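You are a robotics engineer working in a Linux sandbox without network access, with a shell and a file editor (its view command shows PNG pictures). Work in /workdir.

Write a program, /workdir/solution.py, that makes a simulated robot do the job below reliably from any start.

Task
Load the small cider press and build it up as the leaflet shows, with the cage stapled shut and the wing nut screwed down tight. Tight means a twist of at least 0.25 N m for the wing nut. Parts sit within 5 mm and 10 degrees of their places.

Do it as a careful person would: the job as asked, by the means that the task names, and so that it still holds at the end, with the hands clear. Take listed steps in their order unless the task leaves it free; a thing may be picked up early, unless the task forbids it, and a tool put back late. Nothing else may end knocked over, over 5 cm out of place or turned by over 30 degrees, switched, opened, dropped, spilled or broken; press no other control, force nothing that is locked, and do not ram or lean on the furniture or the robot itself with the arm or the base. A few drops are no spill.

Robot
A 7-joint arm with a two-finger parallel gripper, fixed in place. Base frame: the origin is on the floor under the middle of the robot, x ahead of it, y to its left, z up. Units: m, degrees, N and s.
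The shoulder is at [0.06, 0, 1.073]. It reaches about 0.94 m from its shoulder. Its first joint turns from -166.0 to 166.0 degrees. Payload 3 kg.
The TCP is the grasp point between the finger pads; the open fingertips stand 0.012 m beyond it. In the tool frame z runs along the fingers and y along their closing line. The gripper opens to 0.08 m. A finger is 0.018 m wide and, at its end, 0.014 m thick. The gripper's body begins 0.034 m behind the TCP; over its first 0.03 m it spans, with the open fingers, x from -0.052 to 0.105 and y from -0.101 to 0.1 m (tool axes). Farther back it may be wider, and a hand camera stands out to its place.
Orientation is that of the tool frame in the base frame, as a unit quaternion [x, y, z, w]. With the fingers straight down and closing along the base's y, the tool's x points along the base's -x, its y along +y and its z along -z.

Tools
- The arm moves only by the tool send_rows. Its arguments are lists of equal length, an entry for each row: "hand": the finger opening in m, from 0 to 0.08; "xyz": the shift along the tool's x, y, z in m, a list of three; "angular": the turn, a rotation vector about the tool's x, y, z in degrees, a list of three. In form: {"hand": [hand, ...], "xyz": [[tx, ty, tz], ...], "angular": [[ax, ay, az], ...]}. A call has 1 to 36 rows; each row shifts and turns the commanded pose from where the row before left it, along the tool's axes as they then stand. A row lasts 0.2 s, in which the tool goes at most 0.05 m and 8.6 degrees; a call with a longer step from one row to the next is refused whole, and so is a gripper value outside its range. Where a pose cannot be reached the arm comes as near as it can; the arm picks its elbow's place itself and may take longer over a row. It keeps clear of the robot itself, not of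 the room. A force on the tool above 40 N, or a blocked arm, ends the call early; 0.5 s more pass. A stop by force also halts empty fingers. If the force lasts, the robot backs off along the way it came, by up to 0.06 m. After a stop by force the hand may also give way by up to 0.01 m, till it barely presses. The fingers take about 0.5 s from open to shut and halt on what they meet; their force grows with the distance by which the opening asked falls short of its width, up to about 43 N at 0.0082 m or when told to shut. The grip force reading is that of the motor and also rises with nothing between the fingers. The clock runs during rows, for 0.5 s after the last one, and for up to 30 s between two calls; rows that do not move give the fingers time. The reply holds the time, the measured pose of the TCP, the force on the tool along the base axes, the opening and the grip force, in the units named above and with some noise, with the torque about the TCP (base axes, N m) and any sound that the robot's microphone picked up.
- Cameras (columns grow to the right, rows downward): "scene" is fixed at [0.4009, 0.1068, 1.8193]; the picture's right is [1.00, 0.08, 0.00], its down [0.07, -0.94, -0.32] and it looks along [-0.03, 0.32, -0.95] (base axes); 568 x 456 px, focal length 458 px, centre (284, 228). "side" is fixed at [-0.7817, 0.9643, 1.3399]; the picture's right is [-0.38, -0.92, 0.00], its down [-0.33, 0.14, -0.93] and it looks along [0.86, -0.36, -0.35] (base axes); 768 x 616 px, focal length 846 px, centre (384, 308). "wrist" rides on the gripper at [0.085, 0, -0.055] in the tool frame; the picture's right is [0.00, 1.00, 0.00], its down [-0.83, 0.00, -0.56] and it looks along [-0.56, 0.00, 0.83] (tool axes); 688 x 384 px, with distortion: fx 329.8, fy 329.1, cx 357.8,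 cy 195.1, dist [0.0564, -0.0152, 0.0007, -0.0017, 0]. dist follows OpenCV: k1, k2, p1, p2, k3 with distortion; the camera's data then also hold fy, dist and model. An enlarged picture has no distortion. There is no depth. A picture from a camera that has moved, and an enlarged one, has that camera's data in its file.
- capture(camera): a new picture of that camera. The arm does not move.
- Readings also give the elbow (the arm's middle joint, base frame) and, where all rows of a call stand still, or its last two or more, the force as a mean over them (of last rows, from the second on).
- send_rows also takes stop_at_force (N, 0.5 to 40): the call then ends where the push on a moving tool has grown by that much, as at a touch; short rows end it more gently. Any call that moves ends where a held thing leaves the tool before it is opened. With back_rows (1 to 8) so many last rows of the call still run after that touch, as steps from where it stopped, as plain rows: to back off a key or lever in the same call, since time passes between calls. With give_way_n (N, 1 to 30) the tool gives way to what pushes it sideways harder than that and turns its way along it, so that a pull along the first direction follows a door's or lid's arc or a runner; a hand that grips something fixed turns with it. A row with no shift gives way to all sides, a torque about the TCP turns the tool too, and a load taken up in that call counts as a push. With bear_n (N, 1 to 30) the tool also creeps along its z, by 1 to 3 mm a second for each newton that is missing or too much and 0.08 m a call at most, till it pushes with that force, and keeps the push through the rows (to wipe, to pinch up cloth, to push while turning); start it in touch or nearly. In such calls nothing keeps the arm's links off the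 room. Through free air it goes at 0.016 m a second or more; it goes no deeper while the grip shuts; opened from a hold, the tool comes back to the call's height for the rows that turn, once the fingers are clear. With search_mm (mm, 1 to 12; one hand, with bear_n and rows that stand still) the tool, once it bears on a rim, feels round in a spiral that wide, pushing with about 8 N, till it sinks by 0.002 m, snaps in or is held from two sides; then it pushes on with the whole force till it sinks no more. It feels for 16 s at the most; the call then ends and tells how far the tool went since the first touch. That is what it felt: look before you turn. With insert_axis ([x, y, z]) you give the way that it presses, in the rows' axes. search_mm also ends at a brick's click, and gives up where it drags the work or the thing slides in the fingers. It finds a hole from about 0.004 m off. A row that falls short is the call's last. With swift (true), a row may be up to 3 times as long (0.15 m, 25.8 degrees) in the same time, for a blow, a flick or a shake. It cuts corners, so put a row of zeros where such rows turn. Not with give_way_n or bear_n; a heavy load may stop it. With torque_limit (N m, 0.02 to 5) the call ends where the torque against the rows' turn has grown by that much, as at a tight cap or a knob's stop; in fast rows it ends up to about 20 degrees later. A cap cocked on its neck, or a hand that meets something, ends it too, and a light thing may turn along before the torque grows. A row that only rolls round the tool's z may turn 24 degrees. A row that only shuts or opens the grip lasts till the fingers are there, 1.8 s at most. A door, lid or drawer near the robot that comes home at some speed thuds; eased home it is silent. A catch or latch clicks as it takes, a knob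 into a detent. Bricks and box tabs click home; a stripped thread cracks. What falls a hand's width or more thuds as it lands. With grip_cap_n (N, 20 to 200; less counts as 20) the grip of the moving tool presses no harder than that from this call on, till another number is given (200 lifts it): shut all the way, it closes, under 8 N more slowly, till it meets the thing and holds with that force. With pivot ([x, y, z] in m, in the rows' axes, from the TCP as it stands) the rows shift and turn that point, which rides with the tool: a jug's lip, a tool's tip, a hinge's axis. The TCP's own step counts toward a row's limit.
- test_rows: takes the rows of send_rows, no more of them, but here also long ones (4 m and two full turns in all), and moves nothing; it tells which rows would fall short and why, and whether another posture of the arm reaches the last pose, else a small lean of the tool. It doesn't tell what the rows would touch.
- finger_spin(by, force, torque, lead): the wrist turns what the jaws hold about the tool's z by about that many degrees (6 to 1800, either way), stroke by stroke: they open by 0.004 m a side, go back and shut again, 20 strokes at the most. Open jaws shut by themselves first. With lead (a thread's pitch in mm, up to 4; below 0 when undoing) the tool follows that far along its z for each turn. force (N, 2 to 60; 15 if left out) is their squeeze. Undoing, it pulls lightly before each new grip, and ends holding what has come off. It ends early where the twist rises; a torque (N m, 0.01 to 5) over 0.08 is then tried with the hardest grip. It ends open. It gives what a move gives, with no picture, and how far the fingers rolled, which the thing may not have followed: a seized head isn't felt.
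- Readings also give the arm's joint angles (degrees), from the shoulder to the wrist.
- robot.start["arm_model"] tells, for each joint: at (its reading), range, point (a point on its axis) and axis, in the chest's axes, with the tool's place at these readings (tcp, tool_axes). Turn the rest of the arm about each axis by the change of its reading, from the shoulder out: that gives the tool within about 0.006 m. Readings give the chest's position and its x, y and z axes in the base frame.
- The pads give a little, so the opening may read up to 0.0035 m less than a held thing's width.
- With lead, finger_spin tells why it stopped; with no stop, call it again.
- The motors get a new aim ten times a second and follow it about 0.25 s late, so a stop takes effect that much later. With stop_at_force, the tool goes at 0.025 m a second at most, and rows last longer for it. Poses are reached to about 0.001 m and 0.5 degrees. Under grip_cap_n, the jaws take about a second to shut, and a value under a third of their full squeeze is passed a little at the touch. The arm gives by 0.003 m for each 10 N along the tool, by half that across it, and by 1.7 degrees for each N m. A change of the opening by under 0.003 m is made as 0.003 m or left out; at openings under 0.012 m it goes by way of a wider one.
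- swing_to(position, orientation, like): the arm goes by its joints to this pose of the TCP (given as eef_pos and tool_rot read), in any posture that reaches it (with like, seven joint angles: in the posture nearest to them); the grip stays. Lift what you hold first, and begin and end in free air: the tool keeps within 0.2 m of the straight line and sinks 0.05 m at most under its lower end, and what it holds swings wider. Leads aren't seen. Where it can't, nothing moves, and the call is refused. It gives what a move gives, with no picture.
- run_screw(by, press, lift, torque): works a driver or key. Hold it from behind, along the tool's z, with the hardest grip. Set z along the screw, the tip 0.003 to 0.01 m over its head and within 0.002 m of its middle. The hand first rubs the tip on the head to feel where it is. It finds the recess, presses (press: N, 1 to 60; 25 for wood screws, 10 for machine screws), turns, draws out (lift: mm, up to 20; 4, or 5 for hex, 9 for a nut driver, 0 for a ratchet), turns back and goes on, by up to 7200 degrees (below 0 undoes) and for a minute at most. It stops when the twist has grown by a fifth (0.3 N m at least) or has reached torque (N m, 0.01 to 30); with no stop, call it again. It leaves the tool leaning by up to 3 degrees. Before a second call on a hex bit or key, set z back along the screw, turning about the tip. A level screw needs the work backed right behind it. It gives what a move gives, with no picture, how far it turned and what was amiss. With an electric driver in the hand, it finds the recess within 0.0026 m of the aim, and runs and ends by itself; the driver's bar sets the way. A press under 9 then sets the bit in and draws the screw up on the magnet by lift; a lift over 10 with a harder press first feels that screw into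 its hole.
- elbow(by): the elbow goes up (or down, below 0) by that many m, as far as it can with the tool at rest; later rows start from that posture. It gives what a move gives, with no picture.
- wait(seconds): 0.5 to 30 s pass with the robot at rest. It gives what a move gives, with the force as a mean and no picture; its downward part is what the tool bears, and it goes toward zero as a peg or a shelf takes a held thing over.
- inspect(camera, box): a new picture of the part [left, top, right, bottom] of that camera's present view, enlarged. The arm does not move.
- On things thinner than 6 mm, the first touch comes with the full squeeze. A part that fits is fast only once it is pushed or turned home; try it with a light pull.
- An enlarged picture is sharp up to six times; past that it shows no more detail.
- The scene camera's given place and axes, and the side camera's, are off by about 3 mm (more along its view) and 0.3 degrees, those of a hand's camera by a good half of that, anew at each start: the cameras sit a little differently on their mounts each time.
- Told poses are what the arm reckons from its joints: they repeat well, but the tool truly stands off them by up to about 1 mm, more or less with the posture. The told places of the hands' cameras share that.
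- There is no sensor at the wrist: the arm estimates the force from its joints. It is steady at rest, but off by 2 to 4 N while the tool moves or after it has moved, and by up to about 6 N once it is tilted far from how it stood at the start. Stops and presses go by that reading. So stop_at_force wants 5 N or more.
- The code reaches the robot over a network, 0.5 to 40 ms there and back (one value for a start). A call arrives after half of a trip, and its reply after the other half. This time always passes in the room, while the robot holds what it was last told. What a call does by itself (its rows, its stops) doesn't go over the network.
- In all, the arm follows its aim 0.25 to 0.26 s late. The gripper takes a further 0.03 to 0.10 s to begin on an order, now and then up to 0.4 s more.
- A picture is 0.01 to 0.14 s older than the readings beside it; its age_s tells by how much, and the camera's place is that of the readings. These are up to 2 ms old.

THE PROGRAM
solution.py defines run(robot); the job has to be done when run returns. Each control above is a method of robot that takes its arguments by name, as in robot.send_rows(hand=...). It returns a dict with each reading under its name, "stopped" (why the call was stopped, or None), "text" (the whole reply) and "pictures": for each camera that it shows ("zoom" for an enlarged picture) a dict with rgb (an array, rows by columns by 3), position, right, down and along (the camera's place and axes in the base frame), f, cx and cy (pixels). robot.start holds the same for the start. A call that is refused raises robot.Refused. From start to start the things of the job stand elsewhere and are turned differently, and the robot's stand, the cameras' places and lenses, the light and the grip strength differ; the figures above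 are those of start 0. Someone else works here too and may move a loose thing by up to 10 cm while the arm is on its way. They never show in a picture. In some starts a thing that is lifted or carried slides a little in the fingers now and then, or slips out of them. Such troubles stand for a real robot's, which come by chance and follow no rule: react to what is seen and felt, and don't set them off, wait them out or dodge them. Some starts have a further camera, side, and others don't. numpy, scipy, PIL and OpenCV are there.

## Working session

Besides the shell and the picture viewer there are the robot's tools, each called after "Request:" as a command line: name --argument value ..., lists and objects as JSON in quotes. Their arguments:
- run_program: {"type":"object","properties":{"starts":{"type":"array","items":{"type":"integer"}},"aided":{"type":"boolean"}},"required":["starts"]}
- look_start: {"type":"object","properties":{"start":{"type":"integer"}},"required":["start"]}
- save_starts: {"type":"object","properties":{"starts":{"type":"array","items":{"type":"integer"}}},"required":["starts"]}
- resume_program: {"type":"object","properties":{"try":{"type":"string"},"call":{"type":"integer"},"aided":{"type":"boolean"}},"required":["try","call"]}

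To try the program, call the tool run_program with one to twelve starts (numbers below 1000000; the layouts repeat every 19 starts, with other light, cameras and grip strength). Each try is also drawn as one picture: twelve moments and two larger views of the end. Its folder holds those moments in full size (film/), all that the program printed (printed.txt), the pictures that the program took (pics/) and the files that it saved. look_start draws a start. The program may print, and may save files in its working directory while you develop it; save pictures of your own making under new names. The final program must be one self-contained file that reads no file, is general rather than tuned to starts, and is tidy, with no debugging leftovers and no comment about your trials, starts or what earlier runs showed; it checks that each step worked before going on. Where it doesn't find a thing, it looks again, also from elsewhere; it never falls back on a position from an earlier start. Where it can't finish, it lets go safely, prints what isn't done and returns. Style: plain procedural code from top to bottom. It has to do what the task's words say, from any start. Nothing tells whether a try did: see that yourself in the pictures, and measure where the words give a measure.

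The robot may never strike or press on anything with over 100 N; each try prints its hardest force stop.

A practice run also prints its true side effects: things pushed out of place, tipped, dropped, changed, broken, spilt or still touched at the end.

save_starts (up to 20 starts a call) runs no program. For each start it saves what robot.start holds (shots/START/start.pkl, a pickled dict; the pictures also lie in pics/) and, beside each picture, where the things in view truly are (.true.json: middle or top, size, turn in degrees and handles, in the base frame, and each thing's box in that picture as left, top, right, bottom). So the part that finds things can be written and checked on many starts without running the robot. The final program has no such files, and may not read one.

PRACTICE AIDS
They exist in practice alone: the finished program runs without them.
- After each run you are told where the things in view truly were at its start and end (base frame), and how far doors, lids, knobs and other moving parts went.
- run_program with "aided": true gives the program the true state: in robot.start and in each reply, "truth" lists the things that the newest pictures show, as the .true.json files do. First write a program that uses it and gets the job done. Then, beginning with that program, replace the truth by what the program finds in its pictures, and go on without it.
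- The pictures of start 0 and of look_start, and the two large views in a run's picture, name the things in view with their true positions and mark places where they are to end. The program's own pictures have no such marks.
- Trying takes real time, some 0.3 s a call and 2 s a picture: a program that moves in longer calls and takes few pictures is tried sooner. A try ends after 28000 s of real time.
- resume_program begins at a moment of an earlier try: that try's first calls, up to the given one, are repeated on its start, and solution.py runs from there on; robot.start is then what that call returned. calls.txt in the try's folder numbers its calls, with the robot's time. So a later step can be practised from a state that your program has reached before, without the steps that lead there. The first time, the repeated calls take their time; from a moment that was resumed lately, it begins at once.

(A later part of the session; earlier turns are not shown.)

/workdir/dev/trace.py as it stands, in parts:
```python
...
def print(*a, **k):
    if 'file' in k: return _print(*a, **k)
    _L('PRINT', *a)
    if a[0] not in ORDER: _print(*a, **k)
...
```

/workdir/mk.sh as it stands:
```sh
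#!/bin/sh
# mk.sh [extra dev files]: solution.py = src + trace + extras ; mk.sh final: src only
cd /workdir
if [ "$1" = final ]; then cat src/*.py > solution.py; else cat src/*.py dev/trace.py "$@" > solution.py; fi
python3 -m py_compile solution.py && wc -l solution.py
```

```bash
cd /workdir && cat src/e_find.py
```

```text
# ---------------------------------------------------------------- finding things

# Log red/green, log green/blue and log green of each thing against the bench's wood: the mean and the spread.
COLOURS = {
    'press': ((0.75, -0.1, -0.8), (0.25, 0.12, 0.5)), 'plate': ((0.73, -0.12, -0.75), (0.22, 0.1, 0.4)),
    'leaflet': ((-0.19, -0.22, 0.5), (0.07, 0.08, 0.5)), 'nut': ((-0.2, -0.25, -1.1), (0.11, 0.13, 0.5)),
    'bundle': ((-0.02, 0.25, 0.42), (0.06, 0.07, 0.35)), 'cage': ((0.12, 0.13, -0.2), (0.08, 0.13, 0.5)),
    'block': ((0.21, 0.07, -0.46), (0.08, 0.11, 0.45)), 'board': ((0.065, 0.14, 0.1), (0.06, 0.06, 0.45)),
    'holder': ((0.02, 0.12, 0.37), (0.055, 0.06, 0.3)), 'staple': ((0.05, 0.63, 0.15), (0.11, 0.2, 0.6)),
    'bench': ((0, 0.02, 0), (0.08, 0.08, 0.6)), 'iron': ((-0.2, -0.25, -1.15), (0.15, 0.18, 0.6)),
}
# How a part that has fallen over may lie: the direction of its frame that then points down.
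DOWNS = dict(bundle=[(0, -1, 0), (0, 1, 0)], cage=[(0, 1, 0), (0, -1, 0)], staple=[(1, 0, 0), (0, 1, 0), (0, 0, 1)],
             board=[(0, 0, 1), (0, 0.73, 0.68), (0, -0.92, 0.4)], block=[(1, 0, 0), (0, 1, 0)], plate=[(0, 0, 1), (1, 0, 0)],
             nut=[(0.3, 1, 0), (0, 1, 0), (-0.3, 1, 0), (0, 0.67, 0.74), (0, 0, 1)])
ASLANT = [UPRIGHT] + [(x, y, -1) for x, y in circle(0.25, corners=6)]  # how one may stand that has landed on other things
FARTHEST = 1.02  # nothing farther from the robot's middle could be reached
SYMMETRY = dict(plate=10, nut=180, block=180, holder=180, staple=180)


def likeness(view, kind):
    """From 0 to 1, how much each pixel has the colour of a kind of thing."""
    if 'tones' not in view:
        tones = view['log'] @ np.float32([[1, 0, 0], [-1, 1, 1], [0, -1, 0]])
        some = tones[::4, ::4].reshape(-1, 3)
        wood = some[(some[:, 0] > 0) & (some[:, 0] < 0.4) & (some[:, 1] > 0.12) & (some[:, 1] < 0.45)]
        view['tones'] = tones - np.median(wood if len(wood) > 50 else some, axis=0)
    mean, spread = np.float32(COLOURS[kind])
    return np.exp(-0.5 * (((view['tones'] - mean) / spread) ** 2).sum(2))


def bench_mask(view):
    """The hull of the largest wooden face in a picture."""
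    wood = cv2.morphologyEx((likeness(view, 'bench') > 0.3).astype(np.uint8), cv2.MORPH_OPEN, np.ones((7, 7)))
    outlines = cv2.findContours(wood, cv2.RETR_EXTERNAL, cv2.CHAIN_APPROX_SIMPLE)[0]
    if view['camera'] == 'wrist' or not outlines:
        return np.ones_like(wood)
    return cv2.dilate(cv2.fillConvexPoly(wood * 0, cv2.convexHull(max(outlines, key=cv2.contourArea)), 1), np.ones((15, 15)))


def silhouette(view, bodies):
    """The pixels that some bodies cover, as far as they lie ahead of the camera."""
    mask = np.zeros(view['rgb'].shape[:2], np.uint8)
    for points in (apply(pose, solid) for shape, pose in bodies for solid in shape['solids']):
        depths = (points - view['pose'][:3, 3]) @ view['pose'][:3, 2] - 0.02
        ahead, behind = np.flatnonzero(depths > 0)[:, None], depths <= 0
        cuts = points[ahead] + (points[behind] - points[ahead]) * (depths[ahead] / (depths[ahead] - depths[behind]))[..., None]
        if len(ahead):
            pixels = project(view, np.vstack([points[~behind], *cuts]))
            cv2.fillConvexPoly(mask, cv2.convexHull(np.clip(pixels, -30000, 30000).astype(np.int32)), 1)
    return mask > 0


def unexplained(view, others, on_top=False):
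    """The pixels at which a missing thing may show: beside the known ones or, if it may lie on top of them, beside their edges."""
    known = silhouette(view, view['hand'] if on_top else [*others, *view['hand']]).astype(np.uint8)
    for i, (shape, pose) in enumerate(others if on_top else []):
        for pixel in seen_edges(view, shape, pose, [*others[:i], *others[i + 1:]], most=5000)[1]:
            cv2.circle(known, pixel.astype(int), 2, 1, -1)
    return 1 - known.astype(np.float32)


def sample(image, pixels):
    return cv2.remap(image, (pixels - 0.5).astype(np.float32), None, cv2.INTER_LINEAR)


def edge_field(view):
    """The direction of the edges as a doubled angle, near 1 in length where they are strong."""
    if 'field' not in view:
        slope = (cv2.Sobel(view['log'], -1, 1, 0) + 1j * cv2.Sobel(view['log'], -1, 0, 1)) / 8
        field = (slope ** 2).sum(2) / ((np.abs(slope) ** 2).sum(2) + 0.045 ** 2)
        blur = 1.3 * max(1, pixels_per_mm(view, on_level(view, view['centre'], BENCH + 0.03)[0]))
        view['field'] = cv2.GaussianBlur(np.dstack([field.real, field.imag]).astype(np.float32), (0, 0), blur)
    return view['field']


def grid(reach, step):
    line = np.arange(-reach, reach + step / 2, step)
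    return np.stack([*np.meshgrid(line, line), np.zeros((len(line), len(line)))], axis=2)


def shifts_within(reach, step):
    return grid(reach, step).reshape(-1, 3)


def colour_spots(view, kind, centre, reach, free, count, height):
    """The places at a height above the bench, about a centre, at which the free pixels have most of a thing's colour."""
    shape, step = SHAPES[kind], 4 * MM
    points = grid(reach, step) + [*centre[:2], BENCH + height]
    free, pixels = bench_mask(view) * free, project(view, points)
    colour, edges = (cv2.GaussianBlur(sample(image * free, pixels), (0, 0), 0.25 * shape['radius'] / step)
                     for image in (likeness(view, kind), np.linalg.norm(edge_field(view), axis=2) ** 2))
    amount = colour * np.sqrt(edges) * (np.linalg.norm(points[..., :2], axis=2) < FARTHEST)
    spots = []
    while len(spots) < count and amount.max() > 0.01:
        spots.append(points.reshape(-1, 3)[amount.argmax()])
        amount[np.linalg.norm(points - spots[-1], axis=2) < 0.7 * shape['radius']] = 0
    return spots


def match_edges(view, shape, poses, shifts, free=None, count=1):
    """Of all the poses with all the shifts, the few that lay most of a shape's edges on the picture's, at its free pixels."""
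    found, edges = [], edge_field(view) * (unexplained(view, []) if free is None else free)[..., None]
    for pose in poses:
        points, _, normals, outline = seen_edges(view, shape, pose, most=220)
        if len(points) > 10:
            pixels = project(view, shifts[:, None] + points)
            doubled = np.c_[normals[:, 0] ** 2 - normals[:, 1] ** 2, 2 * normals.prod(1)] * (0.5 + outline[:, None])
            marks = np.einsum('spk,pk->s', sample(edges, pixels), doubled) / (0.5 + outline).sum()
            found.append((marks.max(), shift(*shifts[marks.argmax()]) @ pose))
    return [pose for _, pose in sorted(found, key=lambda f: -f[0])[:count]]


def evidence(view, kind, pose, others=()):
    """From 0 to 1, how well a picture bears out a thing at a pose, by its outlines and its colour."""
    shape = SHAPES[kind]
    pixels, eye = np.argwhere(silhouette(view, [(shape, pose)]).T) + 0.5, view['pose'][:3, 3]
    pixels = pixels[::1 + len(pixels) // 400]
    distance = np.linalg.norm(apply(pose, shape['middle']) - eye) - 0.4 * shape['radius']
    points = eye + distance * unit(on_level(view, pixels, BENCH) - eye)
    seen = ~np.any([hidden(points, eye, *other) for other in [*others, *view['hand']]] + [np.zeros(len(points))], axis=0)
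    if seen.sum() < max(30, 0.3 * len(seen)):
        return 0.0
    colour = sample(likeness(view, kind), pixels[None, seen]).mean() / (0.3 if kind == 'holder' else 0.4)
    mark = edge_support(view, shape, pose, others) * min(1, colour)
    if kind == 'cage':
        eyes = apply(pose, np.vstack([level(circle(5.4, x, EYE_Y, 12), EYE_TOP) for x in (-EYE_X, EYE_X)]) * MM)
        mark *= 0.6 + sample(likeness(view, 'iron') * unexplained(view, others), project(view, eyes)[None]).mean()
    return mark


def has_room(view, shape, pose, others):
    """Whether a thing could be at a pose: it doesn't cut into the others, nor is it one of them over again."""
    middles = [(other, apply(inverse(other_pose) @ pose, shape['middle'])) for other, other_pose in others]
    shared = silhouette(view, [other for other in others if other[0] is shape])[silhouette(view, [(shape, pose)])]
    return clearance([(shape, pose)], others, 0) > -0.006 and shared.sum() < 0.55 * len(shared) and all(
        np.linalg.norm(middle - other['middle']) > 0.012 and gap_to_points(other, middle[None], 0.001) > 0 for other, middle in middles)


def search(view, kind, centre, reach, others, downs, height=0):
    """Where a thing of a kind most likely lies about a centre, in one of some attitudes: (evidence, pose).

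    It is sought on the bench, or perched on other things at about a height above it.
    """
    shape, freedom, free = SHAPES[kind], PERCHED if height else None, unexplained(view, others, height > 0)
    shifts = shifts_within(0.45 * shape['radius'] + 0.006, 2.5 * MM)
    best = 0.0, None
    for spot in colour_spots(view, kind, centre, reach, free, 2 if height else 5, height + 0.7 * shape['high'][2]):
        for down in downs:
            upright = down[2] < -0.9
            turns = np.arange(0, SYMMETRY.get(kind, 360) if upright or kind == 'block' else 360, np.clip(0.4 / shape['radius'], 6, 10))
            poses = [shift(*spot[:2], BENCH + height) @ turn(z=angle) @ resting(kind, down) for angle in turns]
            poses = [fit(view, shape, pose, others, freedom) for pose in match_edges(view, shape, poses, shifts, free, 3)]
            if kind == 'cage' and upright and poses:
                poses += [fit(view, shape, poses[0] @ turn(z=angle), others, freedom) for angle in SLAT_ANGLES[[2, 3, 5, 6]]]
            poses = [pose for pose in poses if has_room(view, shape, raised(pose, 0.003 * (height > 0)), others)]
            best = max([best, *[(evidence(view, kind, pose, others) * (1 if upright else 0.95), pose) for pose in poses]], key=lambda f: f[0])
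        if best[0] > 0.6:
            break
    return best


def ways_to_lie(kind):
    """How a thing may have come to rest on the bench. A staple doesn't stay on its legs."""
    return [UPRIGHT] * (kind != 'staple') + DOWNS.get(kind, [])


def find_parts(view, kinds, centre, reach, others, least, fallen_too):
    """Find things of these kinds. The surest are taken first, so that they don't distract from the rest."""
    found, missing = [], list(kinds)
    for needed in np.arange(0.5, least - 0.01, -0.1):
        for kind in list(missing):
            downs = ways_to_lie(kind) if fallen_too else [UPRIGHT]
            mark, pose = search(view, kind, centre, reach, others + [body(thing) for thing in found], downs)
            if mark > needed:
                found.append(dict(kind=kind, pose=pose, fell=fallen_too, doubtful=fallen_too and mark < 0.75))
                missing.remove(kind)
    return found


def find_press(view, chain, centre, reach):
    """The press by its red tray, with its spout on the robot's side; None if the picture doesn't show it."""
    shape = SHAPES['press']
    for spot in colour_spots(view, 'press', centre, reach, unexplained(view, []), 1, FLOOR * MM):
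        poses = [shift(*spot[:2], BENCH) @ turn(z=angle) for angle in bearing(chain, spot)[0] - 90 + np.arange(-88, 89, 4)]
        pose = match_edges(view, shape, poses, shifts_within(0.02, 2.5 * MM))[0]
        pose = fit(view, shape, pose)
        if evidence(view, 'press', pose) > 0.2:
            return pose
    return None


def find_edge(view, press):
    """How far before the press the bench ends."""
    distances = np.arange(0.12, 0.45, 0.002)
    points = np.array([[[x, -y, 0] for x in np.linspace(-0.4, 0.4, 80)] for y in distances])
    wood = np.median(sample(likeness(view, 'bench'), project(view, apply(press, points))), axis=1)
    return distances[np.cumsum(wood - wood[:20].mean() / 2).argmax()]


def find_leaflet(view, press):
    """The leaflet that stands behind the press: (evidence, pose)."""
    shape, paper = SHAPES['leaflet'], cv2.GaussianBlur(likeness(view, 'leaflet'), (0, 0), 2)
    along, up = np.linspace(-0.2, 0.2, 30), np.linspace(0.05, 0.6, 8)
    inside = np.vstack([level(np.c_[along, 0 * along + 0.006], 0.012), *[np.outer(up, [0, 0.135, 0.27]) + [x, 0, 0] for x in (-0.203, 0.203)]])
    outside = np.vstack([level(np.c_[along, 0 * along - 0.008], 0), *[np.outer(up, [0, 0.135, 0.27]) + [x, 0, 0] for x in (-0.219, 0.219)]])
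    shifts = grid(0.3, 5 * MM)[40:100].reshape(-1, 3) @ press[:3, :3].T
    found = []
    for angle in range(-30, 31, 2):
        pose = press @ shift(y=0.2) @ turn(z=angle)
        marks = sum(sign * sample(paper, project(view, shifts[:, None] + apply(pose, points))).mean(1)
                    for sign, points in ((1, inside), (-1, outside)))
        found.append((marks.max(), shift(*shifts[marks.argmax()]) @ pose))
    mark, pose = max(found, key=lambda f: f[0])
    return mark, fit(view, shape, pose, spreads=(4, 3, 2))
```

```bash
cd /workdir && ./mk.sh final && cp solution.py final_d.py && cp -r src src_old13 && awk 'length>150' solution.py | wc -l && grep -n "print(\|open(\|pickle\|truth" solution.py
```

```text
2311 solution.py
0
2307:        print('The press is built up and the wing nut is tight.')
2310:        print(f"Not done: {trouble}. Still to be fitted: {', '.join(left)}.")
```

Request:
run_program --starts '[135,136,137,138,139,140,141,142,143,144,145,146]' --aided false

```text
start 135: the program ran to its end; ended at 696 s after 429 calls; force stops 0; side effects: none; picture: runs/080_start135/film.png
truly, at the start (base frame, m): pulp bundle middle [0.92, 0.022, 0.771], turned -30.0 degrees; cage half middle [0.729, -0.381, 0.786], turned -39.0 degrees; cage staple middle [0.847, -0.078, 0.767], turned -136.0 degrees; half-moon board middle [0.691, -0.155, 0.758], turned -2.0 degrees; press block middle [0.755, -0.026, 0.75], turned 40.0 degrees; pulp bundle middle [0.338, -0.57, 0.771], turned 134.0 degrees; cage half middle [0.565, -0.533, 0.786], turned -31.0 degrees; cage staple middle [0.886, -0.118, 0.767], turned -136.0 degrees; half-moon board middle [0.414, -0.446, 0.758], turned -4.0 degrees; press block middle [0.428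, -0.205, 0.75], turned 117.0 degrees; pressure plate middle [0.207, -0.603, 0.75], turned 154.0 degrees; wing nut middle [0.395, -0.317, 0.755], turned -174.0 degrees
truly, at the end (base frame, m): pulp bundle middle [0.586, -0.376, 0.815], turned -136.0 degrees; cage half middle [0.59, -0.378, 0.83], turned -135.0 degrees; cage staple middle [0.512, -0.408, 0.871], turned -135.0 degrees; half-moon board middle [0.589, -0.376, 0.864], turned -135.0 degrees; press block middle [0.553, -0.368, 0.888], turned 45.0 degrees; pulp bundle middle [0.544, -0.331, 0.815], turned 44.0 degrees; cage half middle [0.541, -0.33, 0.83], turned 45.0 degrees; cage staple middle [0.62, -0.3, 0.871], turned 45.0 degrees; half-moon board middle [0.545, -0.331, 0.864], turned 45.0 degrees; press block middle [0.579, -0.34, 0.888], turned -135.0 degrees; pressure plate middle [0.567, -0.354, 0.908], turned 140.0 degrees; wing nut middle [0.566, -0.354, 0.934], turned -179.0 degrees
The press is built up and the wing nut is tight.

start 136: the program ran to its end; ended at 565 s after 371 calls; force stops 0; side effects: none; picture: runs/080_start136/film.png
truly, at the start (base frame, m): pulp bundle middle [0.399, 0.218, 0.771], turned -14.0 degrees; cage half middle [0.47, 0.591, 0.786], turned 173.0 degrees; cage staple middle [0.22, 0.505, 0.767], turned -32.0 degrees; half-moon board middle [0.354, 0.74, 0.758], turned -59.0 degrees; press block middle [0.116, 0.565, 0.75], turned 39.0 degrees; pulp bundle middle [0.607, 0.145, 0.771], turned -115.0 degrees; cage half middle [0.762, 0.28, 0.786], turned -123.0 degrees; cage staple middle [0.25, 0.552, 0.767], turned -32.0 degrees; half-moon board middle [0.627, 0.447, 0.758], turned -2.0 degrees; press block middle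 [0.57, 0.275, 0.75], turned -169.0 degrees; pressure plate middle [0.794, 0.136, 0.75], turned 83.0 degrees; wing nut middle [0.66, 0.049, 0.755], turned -6.0 degrees; staple block middle [0.235, 0.529, 0.753], turned -32.0 degrees
truly, at the end (base frame, m): pulp bundle middle [0.482, 0.412, 0.815], turned -45.0 degrees; cage half middle [0.435, 0.364, 0.83], turned 135.0 degrees; cage staple middle [0.407, 0.442, 0.871], turned -45.0 degrees; half-moon board middle [0.484, 0.412, 0.864], turned -45.0 degrees; press block middle [0.474, 0.376, 0.888], turned -45.0 degrees; pulp bundle middle [0.438, 0.367, 0.815], turned 135.0 degrees; cage half middle [0.485, 0.413, 0.83], turned -44.0 degrees; cage staple middle [0.514, 0.335, 0.871], turned -46.0 degrees; half-moon board middle [0.438, 0.367, 0.864], turned 135.0 degrees; press block middle [0.448, 0.403, 0.888], turned -45.0 degrees; pressure plate middle [0.46, 0.389, 0.908], turned 98.0 degrees; wing nut middle [0.46, 0.389, 0.934], turned -32.0 degrees; staple block middle [0.235, 0.529, 0.753], turned -32.0 degrees
The press is built up and the wing nut is tight.

start 137: the program ran to its end; ended at 600 s after 396 calls; force stops 0; side effects: none; picture: runs/080_start137/film.png
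truly, at the start (base frame, m): pulp bundle middle [0.036, 0.595, 0.771], turned 132.0 degrees; cage half middle [0.337, 0.651, 0.786], turned 148.0 degrees; cage staple middle [0.163, 0.577, 0.767], turned -25.0 degrees; half-moon board middle [0.449, 0.558, 0.758], turned 62.0 degrees; press block middle [0.209, 0.454, 0.75], turned -78.0 degrees; pulp bundle middle [0.328, 0.292, 0.771], turned 115.0 degrees; cage half middle [0.596, 0.353, 0.786], turned 127.0 degrees; cage staple middle [0.187, 0.628, 0.767], turned -25.0 degrees; half-moon board middle [0.639, 0.017, 0.758], turned -154.0 degrees; press block middle [0.481, 0.167, 0.75], turned 177.0 degrees; pressure plate middle [0.748, 0.075, 0.75], turned 44.0 degrees; wing nut middle [0.713, 0.234, 0.755], turned 108.0 degrees
truly, at the end (base frame, m): pulp bundle middle [0.402, 0.402, 0.815], turned 135.0 degrees; cage half middle [0.399, 0.399, 0.83], turned 135.0 degrees; cage staple middle [0.37, 0.477, 0.871], turned -45.0 degrees; half-moon board middle [0.446, 0.447, 0.864], turned -44.0 degrees; press block middle [0.41, 0.439, 0.888], turned -44.0 degrees; pulp bundle middle [0.446, 0.446, 0.815], turned -45.0 degrees; cage half middle [0.449, 0.448, 0.83], turned -44.0 degrees; cage staple middle [0.478, 0.37, 0.871], turned -46.0 degrees; half-moon board middle [0.401, 0.402, 0.864], turned 135.0 degrees; press block middle [0.438, 0.413, 0.888], turned 136.0 degrees; pressure plate middle [0.425, 0.425, 0.908], turned 30.0 degrees; wing nut middle [0.424, 0.424, 0.934], turned 112.0 degrees; staple block middle [0.175, 0.602, 0.753], turned -25.0 degrees; leaflet middle [0.624, 0.7, 0.873], turned -44.0 degrees
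The press is built up and the wing nut is tight.

start 138: the program ran to its end; ended at 652 s after 427 calls; force stops 0; side effects: none; picture: runs/080_start138/film.png
truly, at the start (base frame, m): pulp bundle middle [0.146, 0.365, 0.771], turned 172.0 degrees; cage half middle [0.075, 0.587, 0.786], turned 30.0 degrees; cage staple middle [-0.133, 0.478, 0.767], turned 2.0 degrees; half-moon board middle [0.252, 0.677, 0.758], turned 32.0 degrees; press block middle [0.021, 0.447, 0.75], turned -140.0 degrees; pulp bundle middle [0.61, 0.338, 0.771], turned 4.0 degrees; cage half middle [0.421, 0.592, 0.786], turned 17.0 degrees; cage staple middle [-0.135, 0.534, 0.767], turned 2.0 degrees; half-moon board middle [0.479, 0.479, 0.758], turned 164.0 degrees; press block middle [0.408, 0.359, 0.75], turned 18.0 degrees; pressure plate middle [0.676, 0.618, 0.75], turned 118.0 degrees; wing nut middle [0.608, 0.471, 0.755], turned -45.0 degrees
truly, at the end (base frame, m): pulp bundle middle [0.25, 0.468, 0.815], turned 180.0 degrees; cage half middle [0.25, 0.534, 0.83], turned 0.0 degrees; cage staple middle [0.174, 0.498, 0.871], turned 1.0 degrees; half-moon board middle [0.25, 0.531, 0.864], turned 0.0 degrees; press block middle [0.27, 0.501, 0.888], turned -179.0 degrees; pulp bundle middle [0.25, 0.53, 0.815], turned 0.0 degrees; cage half middle [0.25, 0.464, 0.83], turned -179.0 degrees; cage staple middle [0.325, 0.499, 0.871], turned 0.0 degrees; half-moon board middle [0.251, 0.467, 0.864], turned 180.0 degrees; press block middle [0.231, 0.5, 0.888], turned 0.0 degrees; pressure plate middle [0.25, 0.499, 0.908], turned 109.0 degrees; wing nut middle [0.25, 0.5, 0.934], turned -22.0 degrees
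The press is built up and the wing nut is tight.

start 139: the program ran to its end; ended at 673 s after 418 calls; force stops 0; side effects: none; picture: runs/080_start139/film.png
truly, at the start (base frame, m): pulp bundle middle [0.218, 0.456, 0.771], turned 129.0 degrees; cage half middle [0.346, 0.686, 0.786], turned 149.0 degrees; cage staple middle [-0.001, 0.723, 0.767], turned -49.0 degrees; half-moon board middle [0.217, 0.635, 0.758], turned 117.0 degrees; press block middle [0.359, 0.808, 0.75], turned 32.0 degrees; pulp bundle middle [0.43, 0.258, 0.771], turned -36.0 degrees; cage half middle [0.6, 0.467, 0.786], turned 132.0 degrees; cage staple middle [0.041, 0.76, 0.767], turned -49.0 degrees; half-moon board middle [0.481, 0.384, 0.758], turned 15.0 degrees; press block middle [0.675, 0.131, 0.75], turned -145.0 degrees; pressure plate middle [0.539, 0.193, 0.75], turned -136.0 degrees; wing nut middle [0.67, 0.37, 0.755], turned -142.0 degrees
truly, at the end (base frame, m): pulp bundle middle [0.366, 0.507, 0.815], turned 134.0 degrees; cage half middle [0.414, 0.555, 0.83], turned -45.0 degrees; cage staple middle [0.335, 0.583, 0.871], turned -46.0 degrees; half-moon board middle [0.366, 0.508, 0.864], turned 135.0 degrees; press block middle [0.402, 0.518, 0.888], turned -45.0 degrees; pulp bundle middle [0.412, 0.553, 0.815], turned -44.0 degrees; cage half middle [0.364, 0.505, 0.83], turned 135.0 degrees; cage staple middle [0.443, 0.477, 0.871], turned -45.0 degrees; half-moon board middle [0.411, 0.553, 0.864], turned -45.0 degrees; press block middle [0.375, 0.544, 0.888], turned -45.0 degrees; pressure plate middle [0.389, 0.531, 0.908], turned -129.0 degrees; wing nut middle [0.389, 0.53, 0.934], turned -147.0 degrees
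The press is built up and the wing nut is tight.

start 140: the program ran to its end; ended at 632 s after 399 calls; force stops 0; side effects: none; picture: runs/080_start140/film.png
truly, at the start (base frame, m): pulp bundle middle [0.293, 0.429, 0.771], turned 150.0 degrees; cage half middle [0.554, 0.575, 0.786], turned -47.0 degrees; cage staple middle [0.284, 0.623, 0.767], turned -10.0 degrees; half-moon board middle [0.189, 0.746, 0.758], turned -117.0 degrees; press block middle [0.082, 0.637, 0.75], turned -128.0 degrees; pulp bundle middle [0.519, 0.189, 0.771], turned 124.0 degrees; cage half middle [0.662, 0.385, 0.786], turned -37.0 degrees; cage staple middle [0.294, 0.678, 0.767], turned -10.0 degrees; half-moon board middle [0.574, 0.307, 0.758], turned -77.0 degrees; press block middle [0.378, 0.309, 0.75], turned 46.0 degrees; pressure plate middle [0.764, 0.18, 0.75], turned 123.0 degrees; wing nut middle [0.689, 0.498, 0.755], turned -24.0 degrees
truly, at the end (base frame, m): pulp bundle middle [0.482, 0.482, 0.815], turned -45.0 degrees; cage half middle [0.485, 0.484, 0.83], turned -44.0 degrees; cage staple middle [0.405, 0.512, 0.871], turned -46.0 degrees; half-moon board middle [0.437, 0.438, 0.864], turned 135.0 degrees; press block middle [0.474, 0.448, 0.888], turned -46.0 degrees; pulp bundle middle [0.437, 0.438, 0.815], turned 135.0 degrees; cage half middle [0.435, 0.435, 0.83], turned 136.0 degrees; cage staple middle [0.514, 0.407, 0.871], turned 133.0 degrees; half-moon board middle [0.483, 0.483, 0.864], turned -45.0 degrees; press block middle [0.448, 0.474, 0.888], turned 135.0 degrees; pressure plate middle [0.459, 0.46, 0.908], turned 128.0 degrees; wing nut middle [0.46, 0.46, 0.934], turned -32.0 degrees; staple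 block middle [0.289, 0.651, 0.753], turned -10.0 degrees
The press is built up and the wing nut is tight.

start 141: the program ran to its end; ended at 753 s after 467 calls; force stops 0; side effects: none; picture: runs/080_start141/film.png
truly, at the start (base frame, m): pulp bundle middle [0.629, 0.229, 0.771], turned -38.0 degrees; cage half middle [0.852, 0.17, 0.786], turned 34.0 degrees; cage staple middle [0.74, 0.297, 0.767], turned -65.0 degrees; half-moon board middle [0.856, -0.005, 0.758], turned 39.0 degrees; press block middle [0.778, 0.439, 0.75], turned -146.0 degrees; pulp bundle middle [0.547, 0.037, 0.771], turned 107.0 degrees; cage half middle [0.712, -0.402, 0.786], turned -84.0 degrees; cage staple middle [0.791, 0.32, 0.767], turned -65.0 degrees; half-moon board middle [0.919, -0.215, 0.758], turned -171.0 degrees; press block middle [0.671, -0.149, 0.75], turned -84.0 degrees; pressure plate middle [0.565, -0.218, 0.75], turned 153.0 degrees; wing nut middle [0.561, -0.424, 0.755], turned 52.0 degrees
truly, at the end (base frame, m): pulp bundle middle [0.733, 0.0, 0.815], turned -90.0 degrees; cage half middle [0.666, 0.0, 0.83], turned 91.0 degrees; cage staple middle [0.7, 0.075, 0.871], turned -91.0 degrees; half-moon board middle [0.669, -0.001, 0.864], turned 90.0 degrees; press block middle [0.702, 0.018, 0.888], turned -90.0 degrees; pulp bundle middle [0.669, -0.001, 0.815], turned 89.0 degrees; cage half middle [0.736, 0.0, 0.83], turned -90.0 degrees; cage staple middle [0.702, -0.076, 0.871], turned -92.0 degrees; half-moon board middle [0.733, -0.001, 0.864], turned -91.0 degrees; press block middle [0.702, -0.021, 0.888], turned -91.0 degrees; pressure plate middle [0.7, 0.001, 0.908], turned 143.0 degrees; wing nut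 middle [0.7, 0.0, 0.934], turned 72.0 degrees; staple block middle [0.765, 0.308, 0.753], turned -65.0 degrees
The press is built up and the wing nut is tight.

start 142: the program ran to its end; ended at 755 s after 488 calls; force stops 0; side effects: none; picture: runs/080_start142/film.png
truly, at the start (base frame, m): pulp bundle middle [0.542, 0.254, 0.771], turned 71.0 degrees; cage half middle [0.84, 0.386, 0.786], turned -31.0 degrees; cage staple middle [0.619, 0.449, 0.767], turned -103.0 degrees; half-moon board middle [0.869, 0.214, 0.758], turned -136.0 degrees; press block middle [0.667, 0.211, 0.75], turned -83.0 degrees; pulp bundle middle [0.625, -0.129, 0.771], turned -123.0 degrees; cage half middle [0.844, 0.032, 0.786], turned -122.0 degrees; cage staple middle [0.673, 0.436, 0.767], turned -103.0 degrees; half-moon board middle [0.61, -0.285, 0.758], turned -39.0 degrees; press block middle [0.581, 0.106, 0.75], turned 113.0 degrees; pressure plate middle [0.785, -0.355, 0.75], turned 161.0 degrees; wing nut middle [0.81, -0.148, 0.755], turned -53.0 degrees
truly, at the end (base frame, m): pulp bundle middle [0.669, 0.049, 0.815], turned 90.0 degrees; cage half middle [0.736, 0.05, 0.83], turned -90.0 degrees; cage staple middle [0.701, -0.027, 0.871], turned -90.0 degrees; half-moon board middle [0.669, 0.049, 0.864], turned 90.0 degrees; press block middle [0.702, 0.069, 0.888], turned -89.0 degrees; pulp bundle middle [0.732, 0.049, 0.815], turned -90.0 degrees; cage half middle [0.665, 0.049, 0.83], turned 90.0 degrees; cage staple middle [0.7, 0.125, 0.871], turned 91.0 degrees; half-moon board middle [0.733, 0.05, 0.864], turned -90.0 degrees; press block middle [0.702, 0.031, 0.888], turned 91.0 degrees; pressure plate middle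 [0.7, 0.05, 0.908], turned 165.0 degrees; wing nut middle [0.7, 0.05, 0.934], turned -73.0 degrees
The press is built up and the wing nut is tight.

start 143: the program ran to its end; ended at 578 s after 367 calls; force stops 0; side effects: none; picture: runs/080_start143/film.png
truly, at the start (base frame, m): pulp bundle middle [0.4, 0.383, 0.771], turned 67.0 degrees; cage half middle [0.359, 0.775, 0.786], turned -50.0 degrees; cage staple middle [0.174, 0.595, 0.767], turned -68.0 degrees; half-moon board middle [0.338, 0.477, 0.758], turned -155.0 degrees; press block middle [0.155, 0.711, 0.75], turned 104.0 degrees; pulp bundle middle [0.537, 0.246, 0.771], turned -125.0 degrees; cage half middle [0.794, 0.352, 0.786], turned 128.0 degrees; cage staple middle [0.226, 0.615, 0.767], turned -68.0 degrees; half-moon board middle [0.653, 0.325, 0.758], turned 145.0 degrees; press block middle [0.629, 0.154, 0.75], turned 118.0 degrees; pressure plate middle [0.708, 0.039, 0.75], turned -44.0 degrees; wing nut middle [0.789, 0.087, 0.755], turned -109.0 degrees
truly, at the end (base frame, m): pulp bundle middle [0.508, 0.436, 0.815], turned 134.0 degrees; cage half middle [0.555, 0.484, 0.83], turned -46.0 degrees; cage staple middle [0.584, 0.405, 0.871], turned -44.0 degrees; half-moon board middle [0.553, 0.482, 0.864], turned -45.0 degrees; press block middle [0.518, 0.474, 0.888], turned 136.0 degrees; pulp bundle middle [0.553, 0.482, 0.815], turned -45.0 degrees; cage half middle [0.506, 0.434, 0.83], turned 134.0 degrees; cage staple middle [0.478, 0.513, 0.871], turned 137.0 degrees; half-moon board middle [0.509, 0.437, 0.864], turned 135.0 degrees; press block middle [0.545, 0.447, 0.888], turned 137.0 degrees; pressure plate middle [0.53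, 0.459, 0.908], turned -39.0 degrees; wing nut middle [0.53, 0.46, 0.934], turned -122.0 degrees
The press is built up and the wing nut is tight.

start 144: the program ran to its end; ended at 672 s after 433 calls; force stops 0; side effects: none; picture: runs/080_start144/film.png
truly, at the start (base frame, m): pulp bundle middle [0.228, 0.522, 0.771], turned 34.0 degrees; cage half middle [0.36, 0.704, 0.786], turned 137.0 degrees; cage staple middle [0.191, 0.753, 0.767], turned -23.0 degrees; half-moon board middle [0.314, 0.385, 0.758], turned 1.0 degrees; press block middle [0.155, 0.607, 0.75], turned -121.0 degrees; pulp bundle middle [0.626, 0.075, 0.771], turned 147.0 degrees; cage half middle [0.66, 0.435, 0.786], turned 47.0 degrees; cage staple middle [0.213, 0.804, 0.767], turned -23.0 degrees; half-moon board middle [0.536, 0.579, 0.758], turned -77.0 degrees; press block middle [0.511, 0.371, 0.75], turned -172.0 degrees; pressure plate middle [0.772, 0.13, 0.75], turned -50.0 degrees; wing nut middle [0.484, 0.246, 0.755], turned -39.0 degrees
truly, at the end (base frame, m): pulp bundle middle [0.446, 0.516, 0.815], turned -45.0 degrees; cage half middle [0.4, 0.47, 0.83], turned 135.0 degrees; cage staple middle [0.478, 0.442, 0.871], turned -45.0 degrees; half-moon board middle [0.447, 0.518, 0.864], turned -45.0 degrees; press block middle [0.438, 0.482, 0.888], turned -46.0 degrees; pulp bundle middle [0.402, 0.472, 0.815], turned 134.0 degrees; cage half middle [0.449, 0.52, 0.83], turned -45.0 degrees; cage staple middle [0.371, 0.549, 0.871], turned -44.0 degrees; half-moon board middle [0.402, 0.473, 0.864], turned 135.0 degrees; press block middle [0.411, 0.51, 0.888], turned -46.0 degrees; pressure plate middle [0.425, 0.495, 0.908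], turned -64.0 degrees; wing nut middle [0.424, 0.495, 0.934], turned -75.0 degrees
The press is built up and the wing nut is tight.

start 145: the program ran to its end; ended at 765 s after 488 calls; force stops 0; side effects: none; picture: runs/080_start145/film.png
truly, at the start (base frame, m): pulp bundle middle [0.246, 0.452, 0.771], turned 155.0 degrees; cage half middle [0.342, 0.731, 0.786], turned -149.0 degrees; cage staple middle [0.111, 0.734, 0.767], turned -7.0 degrees; half-moon board middle [0.409, 0.616, 0.758], turned 134.0 degrees; press block middle [0.155, 0.53, 0.75], turned -61.0 degrees; pulp bundle middle [0.505, 0.288, 0.771], turned 97.0 degrees; cage half middle [0.714, 0.392, 0.786], turned 96.0 degrees; cage staple middle [0.118, 0.789, 0.767], turned -7.0 degrees; half-moon board middle [0.744, 0.101, 0.758], turned -152.0 degrees; press block middle [0.569, 0.339, 0.75], turned 41.0 degrees; pressure plate middle [0.577, 0.101, 0.75], turned -138.0 degrees; wing nut middle [0.624, 0.21, 0.755], turned -88.0 degrees; staple block middle [0.115, 0.762, 0.753], turned -7.0 degrees
truly, at the end (base frame, m): pulp bundle middle [0.402, 0.473, 0.815], turned 135.0 degrees; cage half middle [0.45, 0.519, 0.83], turned -45.0 degrees; cage staple middle [0.479, 0.442, 0.871], turned 134.0 degrees; half-moon board middle [0.447, 0.518, 0.864], turned -45.0 degrees; press block middle [0.411, 0.51, 0.888], turned -44.0 degrees; pulp bundle middle [0.447, 0.517, 0.815], turned -45.0 degrees; cage half middle [0.4, 0.47, 0.83], turned 136.0 degrees; cage staple middle [0.37, 0.548, 0.871], turned -46.0 degrees; half-moon board middle [0.401, 0.472, 0.864], turned 135.0 degrees; press block middle [0.439, 0.482, 0.888], turned 134.0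 degrees; pressure plate middle [0.425, 0.495, 0.908], turned -133.0 degrees; wing nut middle [0.424, 0.495, 0.934], turned -93.0 degrees
The press is built up and the wing nut is tight.

start 146: the program ran to its end; ended at 631 s after 414 calls; force stops 0; side effects: none; picture: runs/080_start146/film.png
truly, at the start (base frame, m): pulp bundle middle [0.187, 0.453, 0.771], turned -153.0 degrees; cage half middle [0.475, 0.581, 0.786], turned 167.0 degrees; cage staple middle [0.209, 0.668, 0.767], turned -28.0 degrees; half-moon board middle [0.265, 0.564, 0.758], turned 82.0 degrees; press block middle [0.039, 0.604, 0.75], turned -94.0 degrees; pulp bundle middle [0.237, 0.384, 0.771], turned 43.0 degrees; cage half middle [0.591, 0.437, 0.786], turned -156.0 degrees; cage staple middle [0.235, 0.718, 0.767], turned -28.0 degrees; half-moon board middle [0.394, 0.282, 0.758], turned 105.0 degrees; press block middle [0.613, 0.206, 0.75], turned -65.0 degrees; pressure plate middle [0.625, 0.034, 0.75], turned 119.0 degrees; wing nut middle [0.444, 0.131, 0.755], turned 124.0 degrees
truly, at the end (base frame, m): pulp bundle middle [0.368, 0.439, 0.815], turned 135.0 degrees; cage half middle [0.365, 0.434, 0.83], turned 135.0 degrees; cage staple middle [0.335, 0.513, 0.871], turned -46.0 degrees; half-moon board middle [0.413, 0.482, 0.864], turned -45.0 degrees; press block middle [0.377, 0.473, 0.888], turned -44.0 degrees; pulp bundle middle [0.411, 0.482, 0.815], turned -43.0 degrees; cage half middle [0.414, 0.484, 0.83], turned -45.0 degrees; cage staple middle [0.444, 0.405, 0.871], turned -45.0 degrees; half-moon board middle [0.37, 0.437, 0.864], turned 135.0 degrees; press block middle [0.404, 0.446, 0.888], turned -44.0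 degrees; pressure plate middle [0.39, 0.459, 0.908], turned 133.0 degrees; wing nut middle [0.389, 0.46, 0.934], turned 118.0 degrees; staple block middle [0.222, 0.693, 0.753], turned -28.0 degrees
The press is built up and the wing nut is tight.
```

```bash
cd /workdir && cmp solution.py final_d.py && echo same && ls runs/080_start145 && cat runs/080_start145/printed.txt && tail -12 runs/080_start145/calls.txt | cut -c1-220
```

```text
same
calls.txt
film
film.png
pics
printed.txt
solution.py
The press is built up and the wing nut is tight.
477 753.1 s send_rows
478 754.2 s send_rows
479 755.4 s send_rows
480 756.3 s send_rows
481 756.3 s inspect
482 758.2 s send_rows
483 759.3 s send_rows
484 760.5 s send_rows
485 760.5 s inspect
486 762.9 s send_rows
487 763.0 s inspect
488 764.8 s send_rows
```

View /workdir/runs/080_start145/film.png

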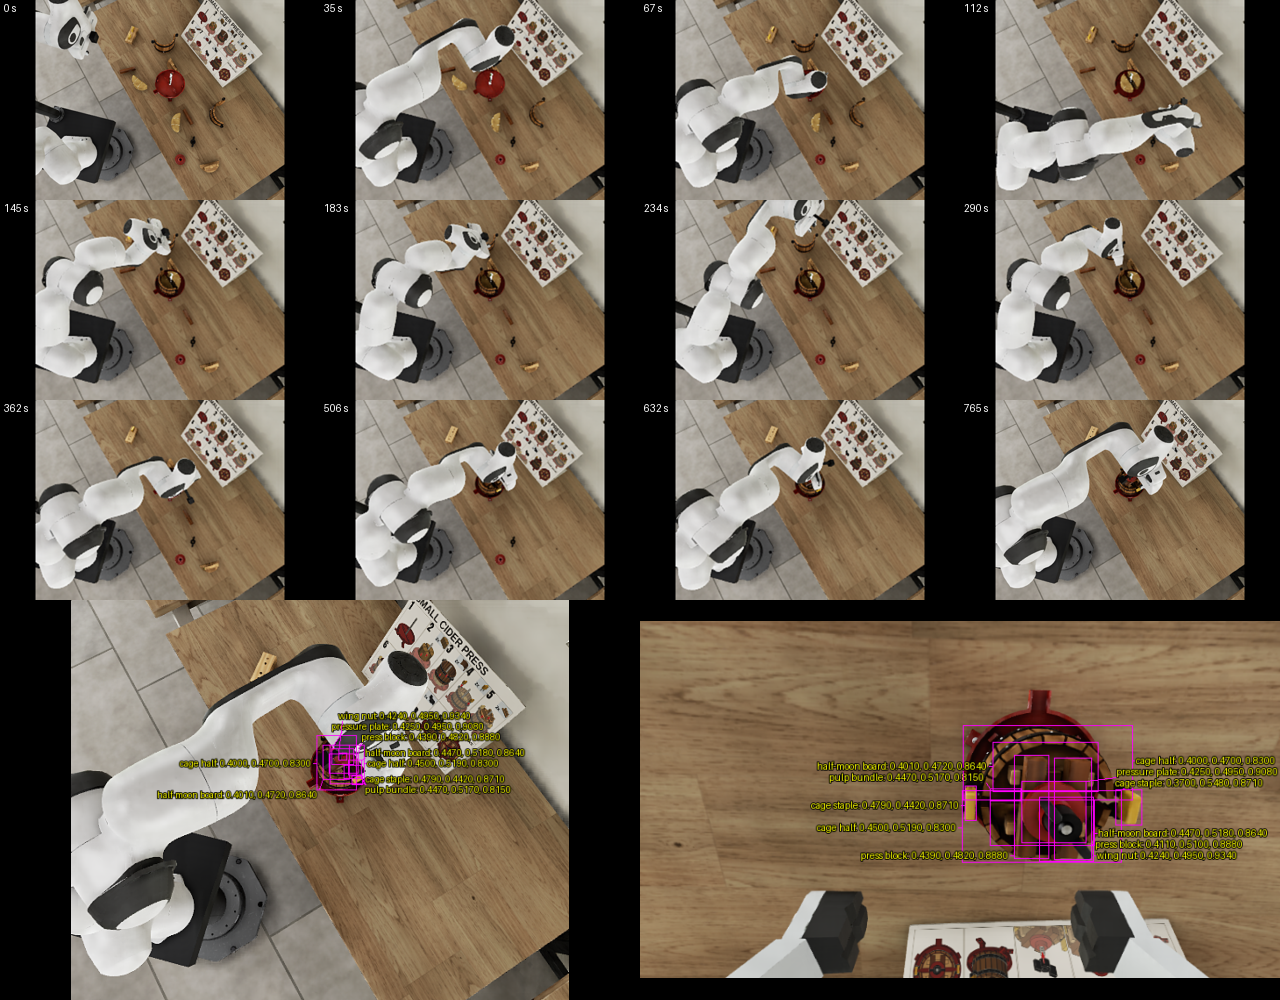

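```bash
cd /workdir && cat > dev/m80.py <<'EOF'
import numpy as np
# order per start: bundle cage staple board block bundle cage staple board block plate nut
E = {
135:"0.586 -0.376 .815 -136;0.59 -0.378 .83 -135;0.512 -0.408 .871 -135;0.589 -0.376 .864 -135;0.553 -0.368 .888 45;0.544 -0.331 .815 44;0.541 -0.33 .83 45;0.62 -0.3 .871 45;0.545 -0.331 .864 45;0.579 -0.34 .888 -135;0.567 -0.354 .908 0;0.566 -0.354 .934 0",
136:".482 .412 .815 -45;.435 .364 .83 135;.407 .442 .871 -45;.484 .412 .864 -45;.474 .376 .888 -45;.438 .367 .815 135;.485 .413 .83 -44;.514 .335 .871 -46;.438 .367 .864 135;.448 .403 .888 -45;.46 .389 .908 0;.46 .389 .934 0",
137:".402 .402 .815 135;.399 .399 .83 135;.37 .477 .871 -45;.446 .447 .864 -44;.41 .439 .888 -44;.446 .446 .815 -45;.449 .448 .83 -44;.478 .37 .871 -46;.401 .402 .864 135;.438 .413 .888 136;.425 .425 .908 0;.424 .424 .934 0",
138:".25 .468 .815 180;.25 .534 .83 0;.174 .498 .871 1;.25 .531 .864 0;.27 .501 .888 -179;.25 .53 .815 0;.25 .464 .83 -179;.325 .499 .871 0;.251 .467 .864 180;.231 .5 .888 0;.25 .499 .908 0;.25 .5 .934 0",
139:".366 .507 .815 134;.414 .555 .83 -45;.335 .583 .871 -46;.366 .508 .864 135;.402 .518 .888 -45;.412 .553 .815 -44;.364 .505 .83 135;.443 .477 .871 -45;.411 .553 .864 -45;.375 .544 .888 -45;.389 .531 .908 0;.389 .53 .934 0",
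140:".482 .482 .815 -45;.485 .484 .83 -44;.405 .512 .871 -46;.437 .438 .864 135;.474 .448 .888 -46;.437 .438 .815 135;.435 .435 .83 136;.514 .407 .871 133;.483 .483 .864 -45;.448 .474 .888 135;.459 .46 .908 0;.46 .46 .934 0",
141:".733 0 .815 -90;.666 0 .83 91;.7 .075 .871 -91;.669 -.001 .864 90;.702 .018 .888 -90;.669 -.001 .815 89;.736 0 .83 -90;.702 -.076 .871 -92;.733 -.001 .864 -91;.702 -.021 .888 -91;.7 .001 .908 0;.7 0 .934 0",
142:".669 .049 .815 90;.736 .05 .83 -90;.701 -.027 .871 -90;.669 .049 .864 90;.702 .069 .888 -89;.732 .049 .815 -90;.665 .049 .83 90;.7 .125 .871 91;.733 .05 .864 -90;.702 .031 .888 91;.7 .05 .908 0;.7 .05 .934 0",
143:".508 .436 .815 134;.555 .484 .83 -46;.584 .405 .871 -44;.553 .482 .864 -45;.518 .474 .888 136;.553 .482 .815 -45;.506 .434 .83 134;.478 .513 .871 137;.509 .437 .864 135;.545 .447 .888 137;.53 .459 .908 0;.53 .46 .934 0",
144:".446 .516 .815 -45;.4 .47 .83 135;.478 .442 .871 -45;.447 .518 .864 -45;.438 .482 .888 -46;.402 .472 .815 134;.449 .52 .83 -45;.371 .549 .871 -44;.402 .473 .864 135;.411 .51 .888 -46;.425 .495 .908 0;.424 .495 .934 0",
145:".402 .473 .815 135;.45 .519 .83 -45;.479 .442 .871 134;.447 .518 .864 -45;.411 .51 .888 -44;.447 .517 .815 -45;.4 .47 .83 136;.37 .548 .871 -46;.401 .472 .864 135;.439 .482 .888 134;.425 .495 .908 0;.424 .495 .934 0",
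146:".368 .439 .815 135;.365 .434 .83 135;.335 .513 .871 -46;.413 .482 .864 -45;.377 .473 .888 -44;.411 .482 .815 -43;.414 .484 .83 -45;.444 .405 .871 -45;.37 .437 .864 135;.404 .446 .888 -44;.39 .459 .908 0;.389 .46 .934 0"}
K='bundle cage staple board block'.split()*2+['plate','nut']
NOM=dict(bundle=(0,31,815),cage=(0,34.5,830),staple=(76,0,871),board=(0,31,864),block=(19.1,0,888),plate=(0,0,908),nut=(0,0,934))
for s,t in E.items():
    a=np.array([r.split() for r in t.split(';')],float); c=a[-1,:2]
    yaw=round(a[1,3]/45)*45; r=np.radians(yaw); R=np.array([[np.cos(r),np.sin(r)],[-np.sin(r),np.cos(r)]])
    d=[];an=[]
    for k,p in zip(K,a):
        q=np.r_[np.abs(R@(p[:2]-c))*1000,p[2]*1000]
        d.append(np.linalg.norm(q-NOM[k])); an.append(0 if k in('plate','nut') else abs((p[3]-yaw+90)%180-90))
    print(s,'worst %.1f mm (%s), %.0f deg'%(max(d),K[int(np.argmax(d))],max(an)))
EOF
python3 dev/m80.py; ls runs/080_start145/pics | head -5; cat runs/080_start145/pics/$(ls runs/080_start145/pics | grep json | sed -n 5p) | head -40; for s in $(seq 135 146); do echo -n "$s: scene pics "; ls runs/080_start$s/pics | grep -c 'scene.png'; done; cat dev/t61.py
```

```text
135 worst 1.9 mm (bundle), 1 deg
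136 worst 2.3 mm (board), 1 deg
137 worst 2.6 mm (block), 1 deg
138 worst 2.2 mm (board), 1 deg
139 worst 1.6 mm (block), 1 deg
140 worst 2.1 mm (staple), 2 deg
141 worst 2.8 mm (block), 2 deg
142 worst 2.0 mm (block), 1 deg
143 worst 2.1 mm (bundle), 2 deg
144 worst 1.6 mm (block), 1 deg
145 worst 1.7 mm (cage), 1 deg
146 worst 3.1 mm (board), 2 deg
000_scene.json
000_scene.png
000_side.json
000_side.png
000_wrist.json
{"position": [0.4637, 0.1077, 1.9012], "right": [0.9704, 0.2417, 0.0], "down": [0.2342, -0.9402, -0.2474], "along": [-0.0598, 0.2401, -0.9689], "f": 1162.5, "cx": 605.4, "cy": 201.8, "age_s": 0.044}135: scene pics 1
136: scene pics 1
137: scene pics 1
138: scene pics 1
139: scene pics 1
140: scene pics 1
141: scene pics 1
142: scene pics 1
143: scene pics 1
144: scene pics 1
145: scene pics 1
146: scene pics 1
# t61.py RUN first last : contact sheet of the zoom pictures of a final-build run between two calls
import sys,glob,json,cv2,numpy as np
d='/workdir/runs/'+sys.argv[1]; a,b=map(int,sys.argv[2:4])
calls=[l.split() for l in open(d+'/calls.txt')]
ins=[int(c[0]) for c in calls if c[3]=='inspect']
m=dict(zip(ins,sorted(glob.glob(d+'/pics/*_zoom.png'))))
ims=[]
for c,f in m.items():
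    if a<=c<=b:
        j=json.load(open(f[:-3]+'json')); im=cv2.imread(f); im=cv2.resize(im,(480,270),interpolation=cv2.INTER_AREA)
        cv2.putText(im,f"{c} {np.round(j['position'],2)}",(4,16),0,0.5,(0,255,255),1); ims.append(im)
while len(ims)%3: ims.append(ims[0]*0)
cv2.imwrite('/workdir/a.png',np.vstack([np.hstack(ims[i:i+3]) for i in range(0,len(ims),3)]))
```

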